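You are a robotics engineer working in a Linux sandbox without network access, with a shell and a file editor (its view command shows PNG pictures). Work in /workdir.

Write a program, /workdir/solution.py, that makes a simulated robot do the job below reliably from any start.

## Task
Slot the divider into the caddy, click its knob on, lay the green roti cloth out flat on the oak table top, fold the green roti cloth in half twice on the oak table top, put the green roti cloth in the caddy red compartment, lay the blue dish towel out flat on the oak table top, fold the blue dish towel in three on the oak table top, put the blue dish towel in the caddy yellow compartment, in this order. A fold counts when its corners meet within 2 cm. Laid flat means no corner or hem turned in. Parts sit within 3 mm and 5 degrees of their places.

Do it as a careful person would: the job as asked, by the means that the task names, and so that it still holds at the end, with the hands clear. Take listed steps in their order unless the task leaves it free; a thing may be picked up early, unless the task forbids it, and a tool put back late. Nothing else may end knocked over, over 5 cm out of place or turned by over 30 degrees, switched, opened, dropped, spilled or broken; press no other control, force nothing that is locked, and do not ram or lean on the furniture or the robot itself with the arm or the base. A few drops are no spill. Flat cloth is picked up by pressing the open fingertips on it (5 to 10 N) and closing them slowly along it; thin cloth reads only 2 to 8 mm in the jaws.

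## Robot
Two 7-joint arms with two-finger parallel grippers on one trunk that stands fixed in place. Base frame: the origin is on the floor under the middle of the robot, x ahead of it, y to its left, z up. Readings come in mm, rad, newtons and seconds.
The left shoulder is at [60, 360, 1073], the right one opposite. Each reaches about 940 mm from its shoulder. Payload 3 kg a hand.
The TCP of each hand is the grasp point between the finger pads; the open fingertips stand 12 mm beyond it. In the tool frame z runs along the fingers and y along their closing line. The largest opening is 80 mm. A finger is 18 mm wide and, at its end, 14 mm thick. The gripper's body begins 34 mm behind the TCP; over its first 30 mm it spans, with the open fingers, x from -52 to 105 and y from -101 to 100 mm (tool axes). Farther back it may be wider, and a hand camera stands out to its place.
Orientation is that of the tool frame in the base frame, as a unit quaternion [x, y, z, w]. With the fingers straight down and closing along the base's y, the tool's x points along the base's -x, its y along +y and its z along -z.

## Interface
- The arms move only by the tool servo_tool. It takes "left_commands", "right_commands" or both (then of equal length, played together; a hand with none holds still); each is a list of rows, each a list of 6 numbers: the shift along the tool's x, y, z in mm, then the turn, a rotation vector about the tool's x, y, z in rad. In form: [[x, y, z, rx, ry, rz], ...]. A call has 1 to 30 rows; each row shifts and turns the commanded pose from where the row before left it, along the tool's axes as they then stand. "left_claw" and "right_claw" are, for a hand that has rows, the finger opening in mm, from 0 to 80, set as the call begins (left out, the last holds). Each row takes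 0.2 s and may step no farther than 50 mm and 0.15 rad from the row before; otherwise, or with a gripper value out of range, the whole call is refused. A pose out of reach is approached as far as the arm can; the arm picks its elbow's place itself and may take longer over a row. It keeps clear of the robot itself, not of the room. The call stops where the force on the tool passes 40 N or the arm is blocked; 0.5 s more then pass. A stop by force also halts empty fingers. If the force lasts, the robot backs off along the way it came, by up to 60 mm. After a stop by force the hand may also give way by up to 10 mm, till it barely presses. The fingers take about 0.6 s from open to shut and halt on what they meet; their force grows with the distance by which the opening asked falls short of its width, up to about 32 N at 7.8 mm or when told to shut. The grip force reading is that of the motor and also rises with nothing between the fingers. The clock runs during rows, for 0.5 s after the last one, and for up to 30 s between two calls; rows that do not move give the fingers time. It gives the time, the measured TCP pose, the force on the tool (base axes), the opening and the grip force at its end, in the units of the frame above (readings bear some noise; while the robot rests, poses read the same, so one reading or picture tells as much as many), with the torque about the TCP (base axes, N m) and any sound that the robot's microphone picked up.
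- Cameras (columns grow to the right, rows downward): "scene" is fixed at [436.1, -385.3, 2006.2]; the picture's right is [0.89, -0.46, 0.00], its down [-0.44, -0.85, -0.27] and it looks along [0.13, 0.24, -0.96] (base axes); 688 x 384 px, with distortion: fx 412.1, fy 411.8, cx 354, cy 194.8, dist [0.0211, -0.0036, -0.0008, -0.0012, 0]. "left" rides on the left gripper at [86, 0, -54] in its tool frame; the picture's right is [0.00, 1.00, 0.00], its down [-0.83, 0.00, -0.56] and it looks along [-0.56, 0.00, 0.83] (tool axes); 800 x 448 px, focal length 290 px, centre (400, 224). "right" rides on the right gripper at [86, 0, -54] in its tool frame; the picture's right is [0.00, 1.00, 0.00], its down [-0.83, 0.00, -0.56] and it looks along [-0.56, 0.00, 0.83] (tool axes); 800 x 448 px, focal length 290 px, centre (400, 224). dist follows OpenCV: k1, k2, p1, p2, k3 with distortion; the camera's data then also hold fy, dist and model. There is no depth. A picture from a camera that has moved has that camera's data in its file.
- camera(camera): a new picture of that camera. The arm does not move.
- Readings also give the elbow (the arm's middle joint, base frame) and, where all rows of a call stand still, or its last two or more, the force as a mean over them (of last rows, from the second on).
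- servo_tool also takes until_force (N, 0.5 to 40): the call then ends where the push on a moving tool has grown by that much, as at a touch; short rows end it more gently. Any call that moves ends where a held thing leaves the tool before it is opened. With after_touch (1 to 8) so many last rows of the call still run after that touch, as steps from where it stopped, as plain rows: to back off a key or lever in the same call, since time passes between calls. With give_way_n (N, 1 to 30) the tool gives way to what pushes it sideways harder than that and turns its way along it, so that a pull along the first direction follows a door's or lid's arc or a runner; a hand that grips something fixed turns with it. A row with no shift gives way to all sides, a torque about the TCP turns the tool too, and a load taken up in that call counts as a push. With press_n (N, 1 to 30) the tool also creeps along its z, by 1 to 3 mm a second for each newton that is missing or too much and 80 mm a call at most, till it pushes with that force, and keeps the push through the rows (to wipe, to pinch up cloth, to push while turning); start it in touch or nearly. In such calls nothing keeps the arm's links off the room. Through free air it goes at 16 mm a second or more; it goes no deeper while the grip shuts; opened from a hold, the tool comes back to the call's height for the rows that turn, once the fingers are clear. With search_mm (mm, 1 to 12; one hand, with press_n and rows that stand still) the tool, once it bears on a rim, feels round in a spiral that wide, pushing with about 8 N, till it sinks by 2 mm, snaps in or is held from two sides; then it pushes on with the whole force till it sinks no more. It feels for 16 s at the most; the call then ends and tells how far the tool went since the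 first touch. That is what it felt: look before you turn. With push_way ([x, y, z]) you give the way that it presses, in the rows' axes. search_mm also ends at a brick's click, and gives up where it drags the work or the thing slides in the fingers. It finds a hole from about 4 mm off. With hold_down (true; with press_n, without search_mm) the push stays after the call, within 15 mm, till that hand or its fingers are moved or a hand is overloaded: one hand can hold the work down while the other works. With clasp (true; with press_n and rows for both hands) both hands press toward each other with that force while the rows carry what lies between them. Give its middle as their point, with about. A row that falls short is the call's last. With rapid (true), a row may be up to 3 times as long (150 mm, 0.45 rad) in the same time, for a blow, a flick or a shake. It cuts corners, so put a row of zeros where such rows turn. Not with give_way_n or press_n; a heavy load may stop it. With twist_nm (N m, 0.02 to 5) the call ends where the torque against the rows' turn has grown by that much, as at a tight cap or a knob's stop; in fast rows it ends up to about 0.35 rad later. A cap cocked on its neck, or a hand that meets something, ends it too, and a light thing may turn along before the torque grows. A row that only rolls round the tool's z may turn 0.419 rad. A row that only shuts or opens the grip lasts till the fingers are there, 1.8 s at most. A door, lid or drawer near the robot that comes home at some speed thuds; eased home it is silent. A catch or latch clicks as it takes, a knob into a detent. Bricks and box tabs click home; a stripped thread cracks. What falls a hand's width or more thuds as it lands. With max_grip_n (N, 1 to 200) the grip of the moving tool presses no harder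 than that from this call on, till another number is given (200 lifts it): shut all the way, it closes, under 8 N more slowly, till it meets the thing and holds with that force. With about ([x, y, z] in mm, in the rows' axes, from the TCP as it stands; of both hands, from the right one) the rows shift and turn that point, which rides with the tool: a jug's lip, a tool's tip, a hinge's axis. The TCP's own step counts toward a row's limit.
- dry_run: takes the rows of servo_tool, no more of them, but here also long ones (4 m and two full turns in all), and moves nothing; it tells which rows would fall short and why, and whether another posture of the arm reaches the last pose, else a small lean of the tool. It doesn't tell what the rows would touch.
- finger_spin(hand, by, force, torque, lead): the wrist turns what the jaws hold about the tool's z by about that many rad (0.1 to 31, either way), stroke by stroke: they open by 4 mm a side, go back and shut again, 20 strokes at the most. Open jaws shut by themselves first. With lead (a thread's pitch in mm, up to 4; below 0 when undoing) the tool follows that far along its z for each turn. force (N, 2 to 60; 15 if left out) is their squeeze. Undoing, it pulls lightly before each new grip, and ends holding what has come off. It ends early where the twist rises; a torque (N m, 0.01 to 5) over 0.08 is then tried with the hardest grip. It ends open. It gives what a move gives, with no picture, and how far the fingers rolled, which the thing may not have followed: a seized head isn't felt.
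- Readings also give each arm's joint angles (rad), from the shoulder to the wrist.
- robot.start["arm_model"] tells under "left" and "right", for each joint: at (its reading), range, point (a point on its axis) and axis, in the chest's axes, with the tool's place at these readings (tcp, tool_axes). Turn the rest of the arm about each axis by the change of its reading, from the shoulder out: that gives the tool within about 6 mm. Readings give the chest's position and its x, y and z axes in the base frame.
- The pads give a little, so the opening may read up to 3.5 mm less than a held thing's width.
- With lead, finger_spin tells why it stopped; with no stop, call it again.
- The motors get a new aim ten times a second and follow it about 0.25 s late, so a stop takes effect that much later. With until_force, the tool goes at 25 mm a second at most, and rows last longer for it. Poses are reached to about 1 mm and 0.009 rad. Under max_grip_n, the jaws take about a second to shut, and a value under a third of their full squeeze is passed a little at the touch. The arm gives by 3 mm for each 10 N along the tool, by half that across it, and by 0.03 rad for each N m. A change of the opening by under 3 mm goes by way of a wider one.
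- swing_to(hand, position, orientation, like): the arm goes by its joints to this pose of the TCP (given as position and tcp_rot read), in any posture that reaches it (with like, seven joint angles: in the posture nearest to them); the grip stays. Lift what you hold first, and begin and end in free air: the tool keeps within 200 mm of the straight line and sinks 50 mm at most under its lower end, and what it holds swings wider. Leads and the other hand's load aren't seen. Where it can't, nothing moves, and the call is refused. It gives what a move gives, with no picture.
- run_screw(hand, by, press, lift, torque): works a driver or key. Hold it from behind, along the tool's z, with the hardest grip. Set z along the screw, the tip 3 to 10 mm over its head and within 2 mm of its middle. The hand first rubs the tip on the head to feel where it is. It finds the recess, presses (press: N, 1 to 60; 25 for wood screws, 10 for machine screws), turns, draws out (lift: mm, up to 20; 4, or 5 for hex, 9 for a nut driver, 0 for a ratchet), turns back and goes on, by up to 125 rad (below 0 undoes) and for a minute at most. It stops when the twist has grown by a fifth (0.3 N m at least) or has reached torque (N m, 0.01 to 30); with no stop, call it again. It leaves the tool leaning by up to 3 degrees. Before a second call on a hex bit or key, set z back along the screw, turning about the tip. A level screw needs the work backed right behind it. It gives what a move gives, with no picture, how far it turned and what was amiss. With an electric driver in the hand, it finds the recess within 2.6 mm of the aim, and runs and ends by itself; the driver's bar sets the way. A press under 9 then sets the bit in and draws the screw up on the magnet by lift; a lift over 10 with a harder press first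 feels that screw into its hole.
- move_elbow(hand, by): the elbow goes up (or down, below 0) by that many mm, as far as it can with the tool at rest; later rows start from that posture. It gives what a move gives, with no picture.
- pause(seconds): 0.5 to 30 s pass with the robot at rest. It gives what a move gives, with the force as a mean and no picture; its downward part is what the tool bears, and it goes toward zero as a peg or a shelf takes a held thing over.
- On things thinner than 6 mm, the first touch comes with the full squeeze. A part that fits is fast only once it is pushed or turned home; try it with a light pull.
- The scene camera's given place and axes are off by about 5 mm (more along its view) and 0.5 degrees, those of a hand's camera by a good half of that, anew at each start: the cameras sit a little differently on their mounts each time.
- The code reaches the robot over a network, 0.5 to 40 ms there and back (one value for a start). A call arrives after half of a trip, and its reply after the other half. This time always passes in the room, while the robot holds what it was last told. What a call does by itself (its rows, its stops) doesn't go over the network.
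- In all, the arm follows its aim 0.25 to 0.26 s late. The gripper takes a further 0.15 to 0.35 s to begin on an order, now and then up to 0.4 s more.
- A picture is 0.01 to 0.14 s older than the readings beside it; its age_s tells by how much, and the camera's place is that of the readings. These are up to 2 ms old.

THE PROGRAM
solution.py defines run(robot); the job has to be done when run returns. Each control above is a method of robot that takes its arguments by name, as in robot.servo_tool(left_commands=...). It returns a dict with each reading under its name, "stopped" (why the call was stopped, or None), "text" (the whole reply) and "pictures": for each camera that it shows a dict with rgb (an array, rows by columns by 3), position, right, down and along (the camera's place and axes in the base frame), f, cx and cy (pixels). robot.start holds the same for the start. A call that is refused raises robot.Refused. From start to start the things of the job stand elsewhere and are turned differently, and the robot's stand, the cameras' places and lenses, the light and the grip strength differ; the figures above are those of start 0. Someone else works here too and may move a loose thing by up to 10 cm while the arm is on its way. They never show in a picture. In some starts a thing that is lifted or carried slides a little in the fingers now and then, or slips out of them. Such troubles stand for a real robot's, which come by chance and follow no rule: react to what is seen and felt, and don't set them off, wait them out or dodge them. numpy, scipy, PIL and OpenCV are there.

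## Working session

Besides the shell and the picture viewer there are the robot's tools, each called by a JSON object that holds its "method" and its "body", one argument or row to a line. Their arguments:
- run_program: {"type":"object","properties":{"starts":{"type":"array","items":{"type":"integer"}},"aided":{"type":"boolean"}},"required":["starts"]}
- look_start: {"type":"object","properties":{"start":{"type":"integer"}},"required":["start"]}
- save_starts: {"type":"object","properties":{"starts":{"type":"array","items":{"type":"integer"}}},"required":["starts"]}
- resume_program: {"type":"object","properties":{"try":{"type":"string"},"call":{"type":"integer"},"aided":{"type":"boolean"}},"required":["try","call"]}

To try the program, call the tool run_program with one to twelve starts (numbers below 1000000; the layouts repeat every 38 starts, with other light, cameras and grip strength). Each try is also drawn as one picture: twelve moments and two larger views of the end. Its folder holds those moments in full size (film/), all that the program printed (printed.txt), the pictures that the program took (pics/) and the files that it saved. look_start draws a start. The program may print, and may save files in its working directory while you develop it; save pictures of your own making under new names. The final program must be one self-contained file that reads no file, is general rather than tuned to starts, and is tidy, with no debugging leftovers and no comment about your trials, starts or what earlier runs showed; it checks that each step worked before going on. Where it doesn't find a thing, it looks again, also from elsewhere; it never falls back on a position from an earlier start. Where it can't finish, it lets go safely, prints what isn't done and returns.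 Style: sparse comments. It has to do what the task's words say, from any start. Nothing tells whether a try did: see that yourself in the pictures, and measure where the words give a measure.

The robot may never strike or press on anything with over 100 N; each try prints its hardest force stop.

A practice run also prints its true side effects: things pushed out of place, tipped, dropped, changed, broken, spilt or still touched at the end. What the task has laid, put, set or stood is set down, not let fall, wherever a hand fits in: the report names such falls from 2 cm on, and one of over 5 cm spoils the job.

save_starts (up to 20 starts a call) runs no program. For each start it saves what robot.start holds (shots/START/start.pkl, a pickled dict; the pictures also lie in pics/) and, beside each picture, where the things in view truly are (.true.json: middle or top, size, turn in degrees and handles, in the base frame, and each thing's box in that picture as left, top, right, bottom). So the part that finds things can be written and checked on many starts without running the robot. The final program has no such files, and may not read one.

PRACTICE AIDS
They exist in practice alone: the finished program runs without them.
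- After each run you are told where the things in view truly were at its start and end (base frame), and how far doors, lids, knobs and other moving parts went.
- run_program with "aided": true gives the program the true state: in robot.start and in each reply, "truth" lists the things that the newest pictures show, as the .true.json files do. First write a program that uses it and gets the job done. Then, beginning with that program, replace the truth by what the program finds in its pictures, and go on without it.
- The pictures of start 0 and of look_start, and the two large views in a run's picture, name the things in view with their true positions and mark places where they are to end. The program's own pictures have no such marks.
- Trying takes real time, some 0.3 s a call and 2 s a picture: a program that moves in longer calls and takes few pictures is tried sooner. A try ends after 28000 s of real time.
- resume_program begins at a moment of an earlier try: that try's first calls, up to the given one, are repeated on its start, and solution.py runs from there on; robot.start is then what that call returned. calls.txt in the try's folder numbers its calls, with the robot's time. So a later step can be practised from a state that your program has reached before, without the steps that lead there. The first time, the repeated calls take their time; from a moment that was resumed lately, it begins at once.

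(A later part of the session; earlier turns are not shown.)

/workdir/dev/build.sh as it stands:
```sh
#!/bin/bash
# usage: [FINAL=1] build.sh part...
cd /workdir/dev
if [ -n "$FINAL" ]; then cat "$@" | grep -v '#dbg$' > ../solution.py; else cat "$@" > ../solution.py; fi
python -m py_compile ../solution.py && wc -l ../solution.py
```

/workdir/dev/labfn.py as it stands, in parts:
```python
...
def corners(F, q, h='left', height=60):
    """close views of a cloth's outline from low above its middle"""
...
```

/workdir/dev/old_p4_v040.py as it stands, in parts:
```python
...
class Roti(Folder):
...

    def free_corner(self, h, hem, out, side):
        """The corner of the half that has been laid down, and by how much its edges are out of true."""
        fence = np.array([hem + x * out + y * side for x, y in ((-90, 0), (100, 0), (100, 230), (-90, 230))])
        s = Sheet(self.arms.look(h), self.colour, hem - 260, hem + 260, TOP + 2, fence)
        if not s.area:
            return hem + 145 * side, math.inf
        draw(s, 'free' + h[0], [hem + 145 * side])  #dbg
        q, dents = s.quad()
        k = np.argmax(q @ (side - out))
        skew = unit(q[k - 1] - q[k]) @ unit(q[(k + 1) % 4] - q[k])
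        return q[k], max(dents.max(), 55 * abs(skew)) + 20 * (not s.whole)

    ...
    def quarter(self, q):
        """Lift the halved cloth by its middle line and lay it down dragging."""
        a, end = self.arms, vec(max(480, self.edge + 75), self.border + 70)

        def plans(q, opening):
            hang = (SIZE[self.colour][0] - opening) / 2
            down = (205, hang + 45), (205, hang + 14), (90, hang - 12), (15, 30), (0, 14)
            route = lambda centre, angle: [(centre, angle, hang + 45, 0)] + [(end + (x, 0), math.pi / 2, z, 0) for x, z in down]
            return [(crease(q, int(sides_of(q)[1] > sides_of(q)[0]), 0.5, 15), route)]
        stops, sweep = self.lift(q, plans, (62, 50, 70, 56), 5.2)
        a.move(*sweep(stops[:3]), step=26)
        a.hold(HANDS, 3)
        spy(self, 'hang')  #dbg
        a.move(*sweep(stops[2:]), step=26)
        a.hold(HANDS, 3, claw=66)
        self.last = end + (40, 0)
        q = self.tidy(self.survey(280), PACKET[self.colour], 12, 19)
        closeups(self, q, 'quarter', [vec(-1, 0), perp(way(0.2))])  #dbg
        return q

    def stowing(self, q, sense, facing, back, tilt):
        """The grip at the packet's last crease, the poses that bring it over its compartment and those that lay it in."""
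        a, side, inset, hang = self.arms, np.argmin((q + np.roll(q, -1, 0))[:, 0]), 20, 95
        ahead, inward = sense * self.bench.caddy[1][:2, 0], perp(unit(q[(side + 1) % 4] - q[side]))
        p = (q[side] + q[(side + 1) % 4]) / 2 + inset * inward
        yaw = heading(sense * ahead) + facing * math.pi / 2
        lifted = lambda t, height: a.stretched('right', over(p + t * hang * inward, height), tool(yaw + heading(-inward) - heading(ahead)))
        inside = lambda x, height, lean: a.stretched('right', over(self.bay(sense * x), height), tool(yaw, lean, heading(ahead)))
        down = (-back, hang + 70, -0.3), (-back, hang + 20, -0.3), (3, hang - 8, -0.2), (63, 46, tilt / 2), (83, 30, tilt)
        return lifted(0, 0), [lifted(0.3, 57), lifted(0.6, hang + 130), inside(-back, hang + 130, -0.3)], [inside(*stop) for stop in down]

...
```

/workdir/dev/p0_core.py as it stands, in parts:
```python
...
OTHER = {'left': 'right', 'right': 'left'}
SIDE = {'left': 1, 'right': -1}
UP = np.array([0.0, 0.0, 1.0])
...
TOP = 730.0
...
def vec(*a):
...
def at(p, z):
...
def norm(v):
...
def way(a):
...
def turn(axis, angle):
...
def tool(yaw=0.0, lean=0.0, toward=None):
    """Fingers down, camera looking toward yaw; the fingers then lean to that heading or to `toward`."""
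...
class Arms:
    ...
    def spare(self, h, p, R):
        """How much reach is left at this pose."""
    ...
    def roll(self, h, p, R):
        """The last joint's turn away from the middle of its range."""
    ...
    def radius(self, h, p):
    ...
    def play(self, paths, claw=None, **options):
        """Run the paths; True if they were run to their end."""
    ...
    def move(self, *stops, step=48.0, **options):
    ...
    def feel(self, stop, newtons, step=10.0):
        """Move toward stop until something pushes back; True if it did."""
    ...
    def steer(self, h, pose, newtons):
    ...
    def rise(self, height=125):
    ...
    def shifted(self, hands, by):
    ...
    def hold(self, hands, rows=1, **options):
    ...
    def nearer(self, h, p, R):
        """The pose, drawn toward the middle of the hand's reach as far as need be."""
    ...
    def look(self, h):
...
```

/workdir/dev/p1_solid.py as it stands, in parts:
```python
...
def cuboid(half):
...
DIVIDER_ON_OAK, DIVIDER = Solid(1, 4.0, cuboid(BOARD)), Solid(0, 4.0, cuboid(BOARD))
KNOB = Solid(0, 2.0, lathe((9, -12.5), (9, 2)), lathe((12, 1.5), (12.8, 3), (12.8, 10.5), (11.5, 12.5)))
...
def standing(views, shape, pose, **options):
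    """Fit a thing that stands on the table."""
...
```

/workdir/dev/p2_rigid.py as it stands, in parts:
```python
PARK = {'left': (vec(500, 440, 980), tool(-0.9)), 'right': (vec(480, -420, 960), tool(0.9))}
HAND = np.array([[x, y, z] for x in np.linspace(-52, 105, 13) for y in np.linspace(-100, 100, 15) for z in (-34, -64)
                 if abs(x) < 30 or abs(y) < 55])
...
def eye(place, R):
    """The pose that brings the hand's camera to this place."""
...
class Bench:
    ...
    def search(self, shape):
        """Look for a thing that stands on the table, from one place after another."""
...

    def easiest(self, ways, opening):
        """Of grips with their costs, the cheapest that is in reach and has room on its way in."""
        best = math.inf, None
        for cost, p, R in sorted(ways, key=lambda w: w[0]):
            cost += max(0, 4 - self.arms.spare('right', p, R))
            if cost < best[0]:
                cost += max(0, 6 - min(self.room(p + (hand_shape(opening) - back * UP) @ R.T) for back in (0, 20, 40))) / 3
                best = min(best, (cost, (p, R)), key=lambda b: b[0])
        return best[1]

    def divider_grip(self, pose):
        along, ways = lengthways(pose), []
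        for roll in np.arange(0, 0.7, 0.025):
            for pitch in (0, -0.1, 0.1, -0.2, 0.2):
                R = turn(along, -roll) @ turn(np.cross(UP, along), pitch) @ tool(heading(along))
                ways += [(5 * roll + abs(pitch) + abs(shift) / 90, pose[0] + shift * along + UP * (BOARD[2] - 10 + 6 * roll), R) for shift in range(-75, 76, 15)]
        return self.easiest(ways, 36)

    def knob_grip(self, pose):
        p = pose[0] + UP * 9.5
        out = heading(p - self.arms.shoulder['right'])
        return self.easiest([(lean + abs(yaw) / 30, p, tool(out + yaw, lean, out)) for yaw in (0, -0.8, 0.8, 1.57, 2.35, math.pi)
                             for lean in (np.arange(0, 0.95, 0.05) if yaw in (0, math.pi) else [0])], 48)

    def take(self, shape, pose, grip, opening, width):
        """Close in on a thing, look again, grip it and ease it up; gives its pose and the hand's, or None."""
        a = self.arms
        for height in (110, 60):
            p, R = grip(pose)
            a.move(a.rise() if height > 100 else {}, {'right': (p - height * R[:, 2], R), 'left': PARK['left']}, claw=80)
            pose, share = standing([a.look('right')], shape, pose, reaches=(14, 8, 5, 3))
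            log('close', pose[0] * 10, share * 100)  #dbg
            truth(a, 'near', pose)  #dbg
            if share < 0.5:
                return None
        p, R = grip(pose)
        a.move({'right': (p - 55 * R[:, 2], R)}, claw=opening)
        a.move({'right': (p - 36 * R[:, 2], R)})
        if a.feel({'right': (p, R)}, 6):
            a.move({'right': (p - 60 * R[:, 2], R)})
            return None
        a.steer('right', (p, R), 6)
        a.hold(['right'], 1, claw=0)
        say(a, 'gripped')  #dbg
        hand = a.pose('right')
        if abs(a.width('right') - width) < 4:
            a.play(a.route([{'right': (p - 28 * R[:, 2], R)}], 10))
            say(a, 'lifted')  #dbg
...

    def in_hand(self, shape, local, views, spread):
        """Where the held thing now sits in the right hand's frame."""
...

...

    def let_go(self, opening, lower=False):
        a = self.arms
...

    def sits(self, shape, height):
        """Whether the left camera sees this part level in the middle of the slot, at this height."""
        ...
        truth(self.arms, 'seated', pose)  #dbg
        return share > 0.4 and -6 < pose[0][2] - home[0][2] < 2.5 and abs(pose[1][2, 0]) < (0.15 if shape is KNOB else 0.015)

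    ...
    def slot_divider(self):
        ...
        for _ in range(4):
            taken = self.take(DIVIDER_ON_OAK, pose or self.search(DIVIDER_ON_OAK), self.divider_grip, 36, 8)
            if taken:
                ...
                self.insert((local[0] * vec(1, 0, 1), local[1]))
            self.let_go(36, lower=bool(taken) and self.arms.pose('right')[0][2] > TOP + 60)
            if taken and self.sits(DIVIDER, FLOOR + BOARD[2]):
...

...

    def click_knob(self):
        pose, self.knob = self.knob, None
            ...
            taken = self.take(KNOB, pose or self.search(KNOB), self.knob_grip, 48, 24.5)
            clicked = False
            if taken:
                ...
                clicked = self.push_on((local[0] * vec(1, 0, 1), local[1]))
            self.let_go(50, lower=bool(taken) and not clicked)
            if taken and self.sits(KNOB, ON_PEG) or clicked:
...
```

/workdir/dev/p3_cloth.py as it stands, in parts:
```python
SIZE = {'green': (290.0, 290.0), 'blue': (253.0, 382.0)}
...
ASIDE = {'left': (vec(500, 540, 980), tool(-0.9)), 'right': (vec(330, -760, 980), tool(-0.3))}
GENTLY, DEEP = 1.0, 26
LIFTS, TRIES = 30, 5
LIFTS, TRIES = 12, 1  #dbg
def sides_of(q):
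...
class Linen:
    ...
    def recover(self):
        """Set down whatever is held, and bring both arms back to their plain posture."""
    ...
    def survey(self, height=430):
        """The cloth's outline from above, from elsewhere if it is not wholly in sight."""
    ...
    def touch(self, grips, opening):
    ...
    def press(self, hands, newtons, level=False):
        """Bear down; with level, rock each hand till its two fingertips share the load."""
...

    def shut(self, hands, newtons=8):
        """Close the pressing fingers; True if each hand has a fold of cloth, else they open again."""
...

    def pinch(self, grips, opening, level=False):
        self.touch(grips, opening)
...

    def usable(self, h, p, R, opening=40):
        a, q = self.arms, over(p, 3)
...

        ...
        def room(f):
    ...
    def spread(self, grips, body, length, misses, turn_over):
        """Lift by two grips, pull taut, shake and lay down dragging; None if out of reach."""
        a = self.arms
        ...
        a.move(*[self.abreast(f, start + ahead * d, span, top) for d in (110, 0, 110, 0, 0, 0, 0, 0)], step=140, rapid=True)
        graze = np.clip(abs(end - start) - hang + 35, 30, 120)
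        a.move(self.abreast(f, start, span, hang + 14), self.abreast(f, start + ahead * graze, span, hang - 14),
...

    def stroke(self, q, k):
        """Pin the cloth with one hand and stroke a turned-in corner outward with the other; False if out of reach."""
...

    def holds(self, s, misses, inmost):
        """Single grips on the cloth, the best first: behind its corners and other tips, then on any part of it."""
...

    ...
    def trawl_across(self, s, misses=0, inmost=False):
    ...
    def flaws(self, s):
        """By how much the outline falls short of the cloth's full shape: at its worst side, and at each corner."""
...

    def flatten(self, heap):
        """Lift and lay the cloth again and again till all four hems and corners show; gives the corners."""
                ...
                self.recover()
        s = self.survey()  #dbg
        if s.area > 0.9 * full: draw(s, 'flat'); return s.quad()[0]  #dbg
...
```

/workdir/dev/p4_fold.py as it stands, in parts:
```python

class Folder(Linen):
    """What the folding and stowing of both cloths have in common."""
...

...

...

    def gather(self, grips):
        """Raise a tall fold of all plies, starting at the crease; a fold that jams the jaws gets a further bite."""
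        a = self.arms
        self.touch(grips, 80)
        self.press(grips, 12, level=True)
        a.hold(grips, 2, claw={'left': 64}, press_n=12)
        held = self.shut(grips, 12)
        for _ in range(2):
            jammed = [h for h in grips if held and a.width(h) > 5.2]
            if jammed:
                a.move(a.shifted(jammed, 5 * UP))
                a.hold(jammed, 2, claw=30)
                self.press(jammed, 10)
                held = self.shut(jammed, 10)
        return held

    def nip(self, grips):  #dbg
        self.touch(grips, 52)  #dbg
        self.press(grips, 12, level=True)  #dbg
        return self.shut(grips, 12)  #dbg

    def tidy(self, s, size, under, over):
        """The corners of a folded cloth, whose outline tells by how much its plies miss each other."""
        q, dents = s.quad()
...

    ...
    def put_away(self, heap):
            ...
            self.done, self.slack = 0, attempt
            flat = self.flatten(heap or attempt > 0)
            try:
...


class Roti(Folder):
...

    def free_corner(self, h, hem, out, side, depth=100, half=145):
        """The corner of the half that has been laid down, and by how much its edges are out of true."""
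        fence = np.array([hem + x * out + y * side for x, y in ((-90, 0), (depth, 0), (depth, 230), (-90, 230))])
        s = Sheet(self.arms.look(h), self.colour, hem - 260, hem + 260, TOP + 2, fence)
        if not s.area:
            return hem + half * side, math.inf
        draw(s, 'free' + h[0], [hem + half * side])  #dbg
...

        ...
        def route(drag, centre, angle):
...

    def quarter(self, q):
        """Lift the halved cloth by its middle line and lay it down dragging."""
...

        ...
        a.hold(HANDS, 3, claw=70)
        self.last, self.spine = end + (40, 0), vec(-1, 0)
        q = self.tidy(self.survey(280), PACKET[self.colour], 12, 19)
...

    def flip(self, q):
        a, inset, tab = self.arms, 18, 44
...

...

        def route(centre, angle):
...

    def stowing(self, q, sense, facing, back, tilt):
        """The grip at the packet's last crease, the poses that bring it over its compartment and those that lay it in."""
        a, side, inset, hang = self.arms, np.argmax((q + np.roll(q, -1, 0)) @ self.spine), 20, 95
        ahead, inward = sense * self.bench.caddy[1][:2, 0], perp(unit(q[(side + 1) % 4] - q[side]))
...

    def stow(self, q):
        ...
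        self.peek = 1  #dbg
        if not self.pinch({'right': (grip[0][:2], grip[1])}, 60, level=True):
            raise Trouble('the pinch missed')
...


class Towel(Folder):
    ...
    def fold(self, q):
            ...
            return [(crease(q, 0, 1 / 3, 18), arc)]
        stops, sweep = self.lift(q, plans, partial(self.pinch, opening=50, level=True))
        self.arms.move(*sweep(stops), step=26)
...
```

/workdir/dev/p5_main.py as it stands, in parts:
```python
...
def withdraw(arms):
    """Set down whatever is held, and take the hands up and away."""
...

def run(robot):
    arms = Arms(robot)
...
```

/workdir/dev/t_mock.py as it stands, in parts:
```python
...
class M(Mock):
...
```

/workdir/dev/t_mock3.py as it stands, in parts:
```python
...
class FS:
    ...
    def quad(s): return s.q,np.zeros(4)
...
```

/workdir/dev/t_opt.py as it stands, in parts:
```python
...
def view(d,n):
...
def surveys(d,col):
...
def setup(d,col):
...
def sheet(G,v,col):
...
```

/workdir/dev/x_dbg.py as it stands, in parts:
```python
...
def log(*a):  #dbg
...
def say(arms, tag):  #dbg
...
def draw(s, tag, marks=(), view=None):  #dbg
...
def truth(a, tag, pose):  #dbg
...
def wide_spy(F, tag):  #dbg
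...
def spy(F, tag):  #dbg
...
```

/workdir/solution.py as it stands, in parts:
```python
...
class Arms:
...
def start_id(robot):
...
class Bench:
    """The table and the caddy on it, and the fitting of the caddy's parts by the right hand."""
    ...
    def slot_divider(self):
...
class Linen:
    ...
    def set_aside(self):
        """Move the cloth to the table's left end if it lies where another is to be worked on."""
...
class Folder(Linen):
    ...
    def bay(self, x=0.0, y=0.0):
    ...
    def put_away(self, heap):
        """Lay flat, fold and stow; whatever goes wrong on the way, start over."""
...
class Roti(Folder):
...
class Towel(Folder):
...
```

```bash
cd /workdir; cp dev/p2_rigid.py dev/old_p2_v043.py; cp dev/p3_cloth.py dev/old_p3_v043.py; cp dev/p4_fold.py dev/old_p4_v043.py; python - <<'E'
import re
def sub(t,a,b,n=1):
    assert t.count(a)>=1,a
    return t.replace(a,b) if n==0 else t.replace(a,b,n)
def cut(t,a,b,new=''):
    i=t.index(a); j=t.index(b,i)
    return t[:i]+new+t[j:]

# ---------- rigid
t=open('dev/p2_rigid.py').read()
t=sub(t,"def easiest(self, ways, opening):","def easiest(self, h, ways, opening):")
t=sub(t,"self.arms.spare('right', p, R))","self.arms.spare(h, p, R))")
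t=sub(t,"def divider_grip(self, pose):","def divider_grip(self, h, pose):")
t=sub(t,"return self.easiest(ways, 36)","return self.easiest(h, ways, 36)")
t=sub(t,"def knob_grip(self, pose):","def knob_grip(self, h, pose):")
t=sub(t,"self.arms.shoulder['right'])\n        return self.easiest([(lean + abs(yaw) / 30, p, tool(out + yaw, lean, out))","self.arms.shoulder[h])\n        return self.easiest(h, [(lean + abs(yaw) / 30, p, tool(out - SIDE[h] * yaw, lean, out))")
t=sub(t,"                             for lean in (np.arange","                                for lean in (np.arange")
t=cut(t,"    def take(self","    def in_hand",'''    def take(self, h, shape, pose):
        """Close in on a thing, look again, grip it and ease it up; gives its pose and the hand's, or None."""
        a = self.arms
        grip, opening, width = (self.knob_grip, 48, 24.5) if shape is KNOB else (self.divider_grip, 36, 8)
        for height in (110, 60):
            p, R = grip(h, pose)
            a.move(a.rise() if height > 100 else {}, {h: (p - height * R[:, 2], R), OTHER[h]: PARK[OTHER[h]]}, claw=80)
            pose, share = standing([a.look(h)], shape, pose, reaches=(14, 8, 5, 3))
            log('close', pose[0] * 10, share * 100)  #dbg
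            truth(a, 'near', pose)  #dbg
            if share < 0.5:
                return None
        p, R = grip(h, pose)
        a.move({h: (p - 55 * R[:, 2], R)}, claw=opening)
        a.move({h: (p - 36 * R[:, 2], R)})
        if not a.feel({h: (p, R)}, 6):
            a.steer(h, (p, R), 6)
            a.hold([h], 1, claw=0)
            say(a, 'gripped')  #dbg
            hand, gripped = a.pose(h), a.width(h)
            if abs(gripped - width) < 0.2 * width:
                a.play(a.route([{h: (p - 28 * R[:, 2], R)}], 10))
                say(a, 'lifted')  #dbg
                if a.width(h) > 0.85 * gripped:
                    a.move({h: (at(p - 60 * R[:, 2], TOP + 135), R)}, step=30)
                    return pose, hand
                a.feel({h: (p, R)}, 4)
        a.hold([h], 1, claw=opening)
        a.play(a.route([{h: (p - 60 * R[:, 2], R)}]))

''')
t=cut(t,"    def let_go(","    def sits(",'''    def let_go(self, h, opening, lower):
        a = self.arms
        if lower and 4 < a.width(h) < 30:
            a.feel({h: (at(a.aim[h][0], TOP + 17), a.aim[h][1])}, 4)
        a.hold([h], 1, claw=opening)
        a.play(a.route([a.shifted([h], UP * 90)]))

''')
t=sub(t,"-6 < pose[0][2] - home[0][2] < 2.5","-6 < pose[0][2] - home[0][2] < 3.5")
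t=sub(t,"self.take(DIVIDER_ON_OAK, pose or self.search(DIVIDER_ON_OAK), self.divider_grip, 36, 8)","self.take('right', DIVIDER_ON_OAK, pose or self.search(DIVIDER_ON_OAK))")
t=sub(t,"self.let_go(36, lower=bool(taken) and self.arms.pose('right')[0][2] > TOP + 60)","self.let_go('right', 36, taken and self.arms.pose('right')[0][2] > TOP + 60)")
t=cut(t,"    def click_knob","            clicked = False",'''    def fetch_knob(self, pose):
        """Set a knob that only the left hand reaches down nearer."""
        a = self.arms
        taken = self.take('left', KNOB, pose)
        if taken:
            p, R = taken[1]
            spots = [p + at(r * way(t), 0) for r in (100, 140, 180) for t in np.arange(2.6, 4.4, 0.2)]
            spot = min(spots, key=lambda q: a.radius('right', q) + 5 * max(0, 70 - self.room(at(q, TOP + 100)[None] - 90 * UP, hollow=True, table=False)))
            a.move({'left': (at(spot, TOP + 135), R)}, {'left': (spot + 20 * UP, R)}, step=30)
        self.let_go('left', 50, taken)

    def click_knob(self):
        a, pose, self.knob = self.arms, self.knob, None
        for _ in range(6):
            pose = pose or self.search(KNOB)
            if a.radius('right', pose[0]) > max(830, a.radius('left', pose[0])) or FETCH.pop() if FETCH else 0:
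                self.fetch_knob(pose)
                pose = None
                continue
            taken = self.take('right', KNOB, pose)
''')
t=sub(t,"self.let_go(50, lower=bool(taken) and not clicked)","self.let_go('right', 50, taken and not clicked)")
t=sub(t,"""            spot = min(spots, key=lambda q: a.radius('right', q) + 5 * max(0, 70 - self.room(at(q, TOP + 100)[None] - 90 * UP, hollow=True, table=False)))
""","""            spot = min(spots, key=lambda q: a.radius('right', q) - 30 * min(8, self.room(q + np.vstack([HAND @ R.T, cuboid(vec(60, 60, 5))]))))
""")
t=sub(t," or FETCH.pop() if FETCH else 0:",":")
open('dev/p2_rigid.py','w').write(t)

# ---------- cloth
t=open('dev/p3_cloth.py').read()
t=cut(t,"    def shut(self","        for _ in range(2):\n            if a.hold(hands, 3",'''    def narrow(self, hands, steps, newtons):
        """Close the pressing fingers by small steps, which gives the cloth time to rise between them."""
        for step in steps:
            self.arms.hold(hands, 1, claw={h: self.arms.width(h) - step for h in hands}, press_n=newtons)

    def shut(self, hands, newtons=8, steps=()):
        """Close the pressing fingers; True if each hand has a fold of cloth, else they open again."""
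        a, openings = self.arms, {h: self.arms.width(h) for h in hands}
        self.narrow(hands, steps, newtons)
''')
t=cut(t,"    def pinch(self","    def usable",'''    def pinch(self, grips, opening, evenly=False):
        self.touch(grips, opening)
        self.press(grips, 8, evenly)
        return self.shut(grips, 8, SLOWLY if evenly else ())

''')
t=sub(t,"GENTLY, DEEP = 1.0, 26","GENTLY, SLOWLY, DEEP = 1.0, (4, 4, 6, 8), 26")
t=cut(t,"    def stroke(self","    def holds(")
t=cut(t,"    def flatten(self","        s = self.survey()  #dbg",'''    def flatten(self, heap, packet=False):
        """Lift and lay the cloth again and again till all four hems and corners show; gives the corners."""
        full, best, stalls, misses, ears, allowed = np.prod(SIZE[self.colour]), 0, 0, 0, 0, 9
        for _ in range(LIFTS):
            try:
                s = self.survey()
                (short, blunt), q = self.flaws(s), s.quad()[0]
                flaw, crosswise = max(short, blunt.max()), sides_of(q)[1] > sides_of(q)[0] + 60
                if flaw < allowed and not crosswise:
                    draw(s, 'flat')  #dbg
                    return q
                nearly = s.area > 0.82 * full
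                ear = q[blunt.argmax()] if nearly and short < 25 and allowed < blunt.max() < 50 else None
                stalls, ears = 0 if s.area > 1.06 * best else stalls + (not misses), ears + (ear is not None and not misses)
                best, allowed = max(best, s.area), min(allowed + 0.7 * (flaw < 20), 13)

                def merit(option):
                    score, grips, body, length, _ = option
                    if ear is not None:
                        score += min(norm(p - ear) for p, _ in grips.values())
                    if stalls % 4 == 3:
                        return score - 200 * nearly * abs(body[0])
                    return score + length * (4 if flaw < 20 else 1.5 * nearly)
                options = sorted(self.options(s, 14 + 4 * misses), key=merit, reverse=True)
                if heap or not nearly and stalls > 1 or stalls > 7 or misses > 2:
                    options = [o for o in options if o[0] > 650 and heap and s.area > 0.55 * full]
                done = None
                for _, grips, body, length, kind in options[:5]:
                    self.spy = ear is not None  #dbg
                    done = self.spread(grips, body, length, misses, ear is not None and ears % 2 == 0)
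                    if done is not None:
                        print(kind + 'X' * int(ear is not None and ears % 2 == 0), end=' ')  #dbg
                        draw(s, kind, [p for p, R in grips.values()])  #dbg
                        break
                else:
                    done, best, ears = self.trawl_across(s, misses, heap and packet), 0, 0
                misses, heap = 0 if done else (misses + 1) % 6, heap and not done
            except Trouble as e:
                print('TROUBLE', e, end=' ')  #dbg
                self.recover()
''')
t=sub(t,"        graze = np.clip","        if self.spy: spy(self, 'ear')  #dbg\n        graze = np.clip")
t=sub(t,'"""Lift by two grips, pull taut, shake and lay down dragging; None if out of reach."""','"""Lift by two grips, pull taut, shake and lay down dragging, maybe other side up; None if out of reach."""')
open('dev/p3_cloth.py','w').write(t)

t=open('dev/p4_fold.py').read()
t=cut(t,"    def gather(self","    def tidy(")
t=cut(t,"    def flip(self","    def stowing(")
t=sub(t,"    def quarter(self, q):",'''    def gather(self, grips):
        """Raise a tall fold of both plies, starting at the crease; a fold that jams the jaws gets a further bite."""
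        a = self.arms
        self.touch(grips, 80)
        a.move(a.shifted(['right'], 6 * UP), claw={'right': 70})
        self.press(['left'], 8, level=True)
        self.narrow(['left'], SLOWLY + SEED, 8)
        wide_spy(self, 'seed')  #dbg
        a.feel(a.shifted(['right'], -10 * UP), 3, 3)
        self.press(['right'], 8, level=True)
        self.narrow(['right'], SLOWLY, 8)
        held = self.shut(grips, 8, (8,))
        wide_spy(self, 'shut')  #dbg
        for _ in range(2):
            jammed = [h for h in grips if held and a.width(h) > 5.2]
            if jammed:
                a.move(a.shifted(jammed, 5 * UP))
                a.hold(jammed, 2, claw=30)
                self.press(jammed, 8)
                held = self.shut(jammed)
        return held

    def quarter(self, q):''')
t=sub(t,"level=True))","evenly=True))",0)
t=sub(t,"60, level=True)","60, evenly=True)")
t=sub(t,"def free_corner(self, h, hem, out, side, depth=100, half=145):","def free_corner(self, h, hem, out, side):")
t=sub(t,"(depth, 0), (depth, 230)","(100, 0), (100, 230)")
t=sub(t,"hem + half * side","hem + 145 * side",0)
t=sub(t,"self.last, self.spine = end + (40, 0), vec(-1, 0)","self.last = end + (40, 0)")
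t=sub(t,"np.argmax((q + np.roll(q, -1, 0)) @ self.spine)","np.argmin((q + np.roll(q, -1, 0))[:, 0])")
t=sub(t,"flat = self.flatten(heap or attempt > 0)","flat = self.flatten(heap or attempt > 0, attempt > 0)")
t=sub(t,"class Folder(Linen):","SEED = (10,)\n\n\nclass Folder(Linen):")
open('dev/p4_fold.py','w').write(t)
E
grep -n "level=\|evenly" dev/p3_cloth.py dev/p4_fold.py | cut -c1-170; cat dev/x_id.py; cat dev/t_mock3.py | head -50
```

```text
dev/p3_cloth.py:108:    def press(self, hands, newtons, level=False):
dev/p3_cloth.py:140:    def pinch(self, grips, opening, evenly=False):
dev/p3_cloth.py:142:        self.press(grips, 8, evenly)
dev/p3_cloth.py:143:        return self.shut(grips, 8, SLOWLY if evenly else ())
dev/p4_fold.py:162:        self.press(['left'], 8, level=True)
dev/p4_fold.py:166:        self.press(['right'], 8, level=True)
dev/p4_fold.py:225:        if not self.pinch({'right': (grip[0][:2], grip[1])}, 60, evenly=True):
dev/p4_fold.py:247:        stops, sweep = self.lift(q, plans, partial(self.pinch, opening=50, evenly=True))
dev/p4_fold.py:265:        stops, sweep = self.lift(q, plans, partial(self.pinch, opening=60, evenly=True))

_L = [[632, 234, 447, -739], [479, 260, 546, -227], [661, 210, 606, -345], [568, 182, 643, -244], [474, 237, 655, -244], [602, 311, 600, -262], [525, 254, 522, -256], [501, 351, 641, -168], [526, 280, 485, -203], [524, 336, 526, -116], [592, 278, 389, -621], [502, 198, 339, -674], [580, 278, 387, -623], [502, 211, 474, -262], [539, 314, 388, -622], [440, 282, 668, -172], [570, 238, 594, -223], [622, 308, 649, -188], [483, 367, 566, -134], [617, 233, 614, -296], [502, 232, 366, -647], [559, 191, 610, -287], [648, 251, 575, -196], [653, 241, 504, -180], [502, 311, 577, -207], [479, 344, 584, -160], [606, 243, 512, -191], [489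, 232, 515, -252], [592, 238, 340, -672], [599, 322, 571, -213], [628, 247, 477, -218], [479, 275, 628, -260], [598, 202, 341, -672], [520, 392, 606, -133], [507, 355, 405, -599], [525, 289, 541, -158], [533, 218, 364, -650], [472, 211, 636, -270]]


def start_id(robot):
    s = robot.start
    return int(np.argmin(np.abs(np.array(_L) - (s["left_position"][:2] + s["right_position"][:2])).sum(1)))

exec(open('/workdir/dev/t_opt.py').read().split("if __name__")[0])
class FS:
    area=1
    def __init__(s,q): s.q=q
    def quad(s): return s.q,np.zeros(4)
_s=M.servo_tool
def st(s,**kw):
    r=_s(s,**kw)
    for h in m.HANDS: r[h+'_ft_force']=[0,0,9]
    return r
M.servo_tool=st
for sid in (0,29,26,3,4,5,8,1,6,12,15,17,20,23,27):
  for col,meth in (('green','quarter'),('green','flip'),('blue','')):
    G=setup('start%d'%sid,col); a=G.arms; m.CLOSE=False; m.draw=lambda *x:None; m.spy=m.jaws=lambda *x:None
    W,L=m.SIZE[col]; f=G.place(L,max(W,257))
    box=lambda c,u,l,w: np.array([c+x*l/2*u+y*w/2*m.perp(u) for x,y in((-1,-1),(1,-1),(1,1),(-1,1))])
    q=box(f.centre,f.u,L,W)
    seq=[lambda:box(G.last,m.way(0.2),290,145),lambda:box(G.last,m.way(0),145,145)] if col=='green' else [lambda:box(f.point(127,0),f.u,127,253)]
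    G.survey=lambda h=0: FS(seq.pop(0)())
    G.free_corner=lambda h,hem,out,side,depth=0,half=145:(hem+half*side,0)
    import io,contextlib
    try:
      with contextlib.redirect_stdout(io.StringIO()):
        st_=[int(G.stroke(q,k)) for k in range(4)]
        q=getattr(G,meth)(G.halve(q)) if meth else G.fold(q); G.stow(q)
      print(sid,col,meth,G.table.round(),'ok',st_,getattr(G,'spine',np.zeros(2)).round(1),end=' | ')
    except m.Trouble as e: print(sid,col,meth,G.table.round(),e,end=' | ')
  print()
```

```bash
cd /workdir; cat > dev/x_lab3.py <<'E'


def run(robot):
    global SEED
    arms = Arms(robot)
    bench, sid = Bench(arms), start_id(robot)
    SEED = (10, 8) if sid % 2 else ()
    print('seed', sum(SEED) + 22, end=' ')
    bench.survey()
    try:
        bench.slot_divider()
        k = bench.knob or bench.search(KNOB)
        if arms.radius('left', k[0]) < 850 and k[0][0] > 740:
            print('FETCH', end=' ')
            bench.knob = None
            bench.fetch_knob(k)
        bench.click_knob()
    except Trouble as e:
        print('RIGID', e, end=' ')
        withdraw(arms)
    roti, towel = Roti(bench), Towel(bench)
    roti.trawl_across(roti.survey())
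    towel.set_aside()
    for cloth, heap in ((roti, False), (towel, True)):
        try:
            cloth.put_away(heap)
        except Trouble as e:
            print('T:', e)
        if cloth.done < 3:
            return
    if arms.read['clock'] < 700:
        cloth = (roti, towel)[sid // 2 % 2]
        try:
            cloth.last = cloth.bay()
            cloth.trawl_across(cloth.survey(), 0, True)
            s = cloth.survey()
            draw(s, 'out')
            print('OUT', s.area // 1000)
        except Trouble as e:
            print('OUT T:', e)
    withdraw(arms)
E
python - <<'E'
t=open('/workdir/dev/p5_main.py').read()
i=t.index('def run(robot)')
open('/workdir/dev/x_pre.py','w').write(t[:i].rstrip()+'\n')
t=open('/workdir/dev/t_mock3.py').read()
t=t.replace("(('green','quarter'),('green','flip'),('blue',''))","(('green','quarter'),('blue',''))").replace("st_=[int(G.stroke(q,k)) for k in range(4)]","st_=''").replace("m.spy=m.jaws=","m.wide_spy=m.spy=m.jaws=").replace("(0,29,26,3,4,5,8,1,6,12,15,17,20,23,27)","(0,29,26,3,4,5)")
open('/workdir/dev/t_mock3.py','w').write(t)
E
cat dev/b.sh; cat dev/x_pre.py dev/x_lab3.py > dev/x_m.py; dev/b.sh x_m.py; python -m pyflakes solution.py 2>/dev/null | head; python dev/t_mock3.py; cat dev/t_opt.py | head -40
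```

```text
#!/bin/bash
/workdir/dev/build.sh p0_core.py x_dbg.py x_id.py p1_solid.py p1_sheet.py p2_rigid.py p3_cloth.py p4_fold.py "$@"
1714 ../solution.py
0 green quarter [680. -50.] ok  [0. 0.] | 0 blue  [680. -50.] ok  [0. 0.] | 
29 green quarter [780.   0.] ok  [0. 0.] | 29 blue  [780.   0.] ok  [0. 0.] | 
26 green quarter [580. -50.] ok  [0. 0.] | 26 blue  [580. -50.] ok  [0. 0.] | 
3 green quarter [730. -50.] ok  [0. 0.] | 3 blue  [730. -50.] ok  [0. 0.] | 
4 green quarter [630.   0.] ok  [0. 0.] | 4 blue  [630.   0.] ok  [0. 0.] | 
5 green quarter [630.   0.] ok  [0. 0.] | 5 blue  [630.   0.] ok  [0. 0.] | 
exec(open('/workdir/dev/t_mock.py').read().split('for sid in')[0])
import cv2, lk
def view(d,n):
    f=glob.glob(d+'/k%03d_*.pkl'%n)[0]; v=m.View.__new__(m.View); v.__dict__.update(pickle.load(open(f,'rb'))); v.rgb=cv2.imread(lk.pics(d)[n-1])[:,:,::-1].copy(); return v
def surveys(d,col):
    n=0
    for l in open(d+'/log.txt'):
        if l.startswith('look'): n=int(l.split()[1])
        if l.startswith('survey '+col): yield n
def setup(d,col):
    sid=int(d.split('start')[1])%38
    r=M(sid,[]); a=m.Arms(r); b=m.Bench(a); T={t['name']:t for t in r.start['truth']}
    c=np.array(T['linen caddy']['centre']); b.caddy=(m.at(c,m.TOP),np.eye(3)); b.table=c[:2]+[150,328]; b.holder=None
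    return (m.Roti if col=="green" else m.Towel)(b)
def sheet(G,v,col):
    xy=v.hit(np.array([400,150]),732)[:2]
    return m.Sheet(v,col,np.maximum(G.table-m.TABLE+10,xy-450),np.minimum(G.table+m.TABLE-10,xy+450),732)
if __name__=='__main__':
  col=sys.argv[1]; ims=[]
  for name in sys.argv[2:]:
    d='/workdir/runs/'+name; G=setup(d,col)
    for n in surveys(d,col):
        s=sheet(G,view(d,n),col)
        if s.area>0.85*np.prod(m.SIZE[col]): continue
        o=sorted(G.options(s,14),key=lambda o:-o[0])
        im=np.ascontiguousarray(np.clip(s.img[:,:,::-1]*1.2,0,255).astype(np.uint8)); pt=lambda p:tuple(int(x) for x in p-s.lo)
        for k0,mm in s.hems: cv2.polylines(im,[np.int32((s.rim-s.lo-3*s.inward)[(k0+np.arange(mm))%len(s.rim)])],False,(0,255,255),2)
        for c in s.corners: cv2.circle(im,pt(c.point),int(4+12*c.square),(0,0,255),2)
        if o:
            for p,R in o[0][1].values(): cv2.circle(im,pt(p),9,(255,0,255),-1)
        im=cv2.getRectSubPix(cv2.copyMakeBorder(im,300,300,300,300,0),(500,500),tuple(s.middle-s.lo+300))
        im=cv2.resize(np.ascontiguousarray(im.transpose(1,0,2)[::-1,::-1]),(215,215),interpolation=cv2.INTER_AREA)
        cv2.putText(im,'%s %d '%(name[-3:],n)+('%s %d'%(o[0][4],o[0][0]) if o else '-'),(3,210),0,0.45,(0,255,255),1); ims.append(im)
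  ims+=[ims[0]*0]*(-len(ims)%9)
  cv2.imwrite('/workdir/view/a.png',np.vstack([np.hstack(ims[k:k+9]) for k in range(0,len(ims),9)]))
```

```bash
cd /workdir; cat > dev/t_flat.py <<'E'
exec(open('/workdir/dev/t_opt.py').read().split("if __name__")[0])
_s=M.servo_tool
def st(s,**kw):
    r=_s(s,**kw)
    for h in m.HANDS: r[h+'_ft_force']=[0,0,9]
    return r
M.servo_tool=st
m.draw=m.wide_spy=m.spy=m.jaws=lambda *x:None
for name,col in (('043_start196','green'),('040_start161','blue')):
    d='/workdir/runs/'+name; G=setup('start0',col)
    ss=[sheet(G,view(d,n),col) for n in surveys(d,col)]
    if col=='green': ss=[ss[i] for i in (0,1,2,5,7,9,11,2,5,7,9,11,11)]
    G.survey=lambda h=0: ss.pop(0) if len(ss)>1 else ss[0]
    try: G.flatten(col=='blue',True)
    except m.Trouble as e: print(e)
    print()
b=G.bench; a=b.arms; b.holder=(m.vec(750,-200,760),m.turn(m.UP,1.57))
for k in ((861,70),(800,120),(762,2)):
    pose=(m.at(k,742.5),np.eye(3))
    g=b.knob_grip('left',pose); print(k,a.spare('left',*g),g[1][:,2].round(2),a.roll('left',*g))
    b.take=lambda h,s,p:(p,g)
    mv=a.move; a.move=lambda *s,**k:(print([x['left'][0].round() for x in s]),mv(*s,**k))
    b.fetch_knob(pose); a.move=mv
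E
python dev/t_flat.py
```

```text
| 27 next | 58 hem | 79 d31 g34 s15 hem | 79 d27 g33 s18 hemX | 80 d24 g25 s12 hem | 81 d27 g32 s6 hemX | 79 d27 g36 s14 hem | 79 d31 g34 s15 hemX | 79 d27 g33 s18 hem | 80 d24 g25 s12 hemX | 81 d27 g32 s6 onel | 79 d27 g36 s14 hem 
| 12 onel | 50 hem | 74 hem | 90 d18 g21 s44 hem | 74 hem | 99 d11 g14 s-3 hem | 98 d4 g5 s-1 hem | 95 d7 g9 s14 hem | 95 d5 g4 s17 next | 84 d14 g12 s50 hem | 96 d5 g5 s25 hem | 96 d5 g5 s25 hem 
(861, 70) 3.876803485379355 [ 0.41 -0.15 -0.9 ] 0.7850000000003474
[array([700., -10., 865.]), array([700., -10., 772.])]
(800, 120) 8.746368147650628 [ 0.  0. -1.] 0.7850000000003137
[array([658.,  10., 865.]), array([658.,  10., 772.])]
(762, 2) 8.115174094038366 [ 0.04 -0.02 -1.  ] 0.7850000000004718
[array([601., -78., 865.]), array([601., -78., 772.])]
```

```bash
cd /workdir; sed -i "s/key=lambda q: a.radius('right', q) - 30/key=lambda q: max(a.radius('right', q), 740) + norm(q - p) \/ 9 - 30/" dev/p2_rigid.py; dev/b.sh x_m.py; python dev/t_flat.py | tail -6
```

```text
1714 ../solution.py
(861, 70) 3.876803485379355 [ 0.41 -0.15 -0.9 ] 0.7850000000003474
[array([687.,  24., 865.]), array([687.,  24., 772.])]
(800, 120) 8.746368147650628 [ 0.  0. -1.] 0.7850000000003137
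[array([689.,  34., 865.]), array([689.,  34., 772.])]
(762, 2) 8.115174094038366 [ 0.04 -0.02 -1.  ] 0.7850000000004718
[array([668.,  35., 865.]), array([668.,  35., 772.])]
```

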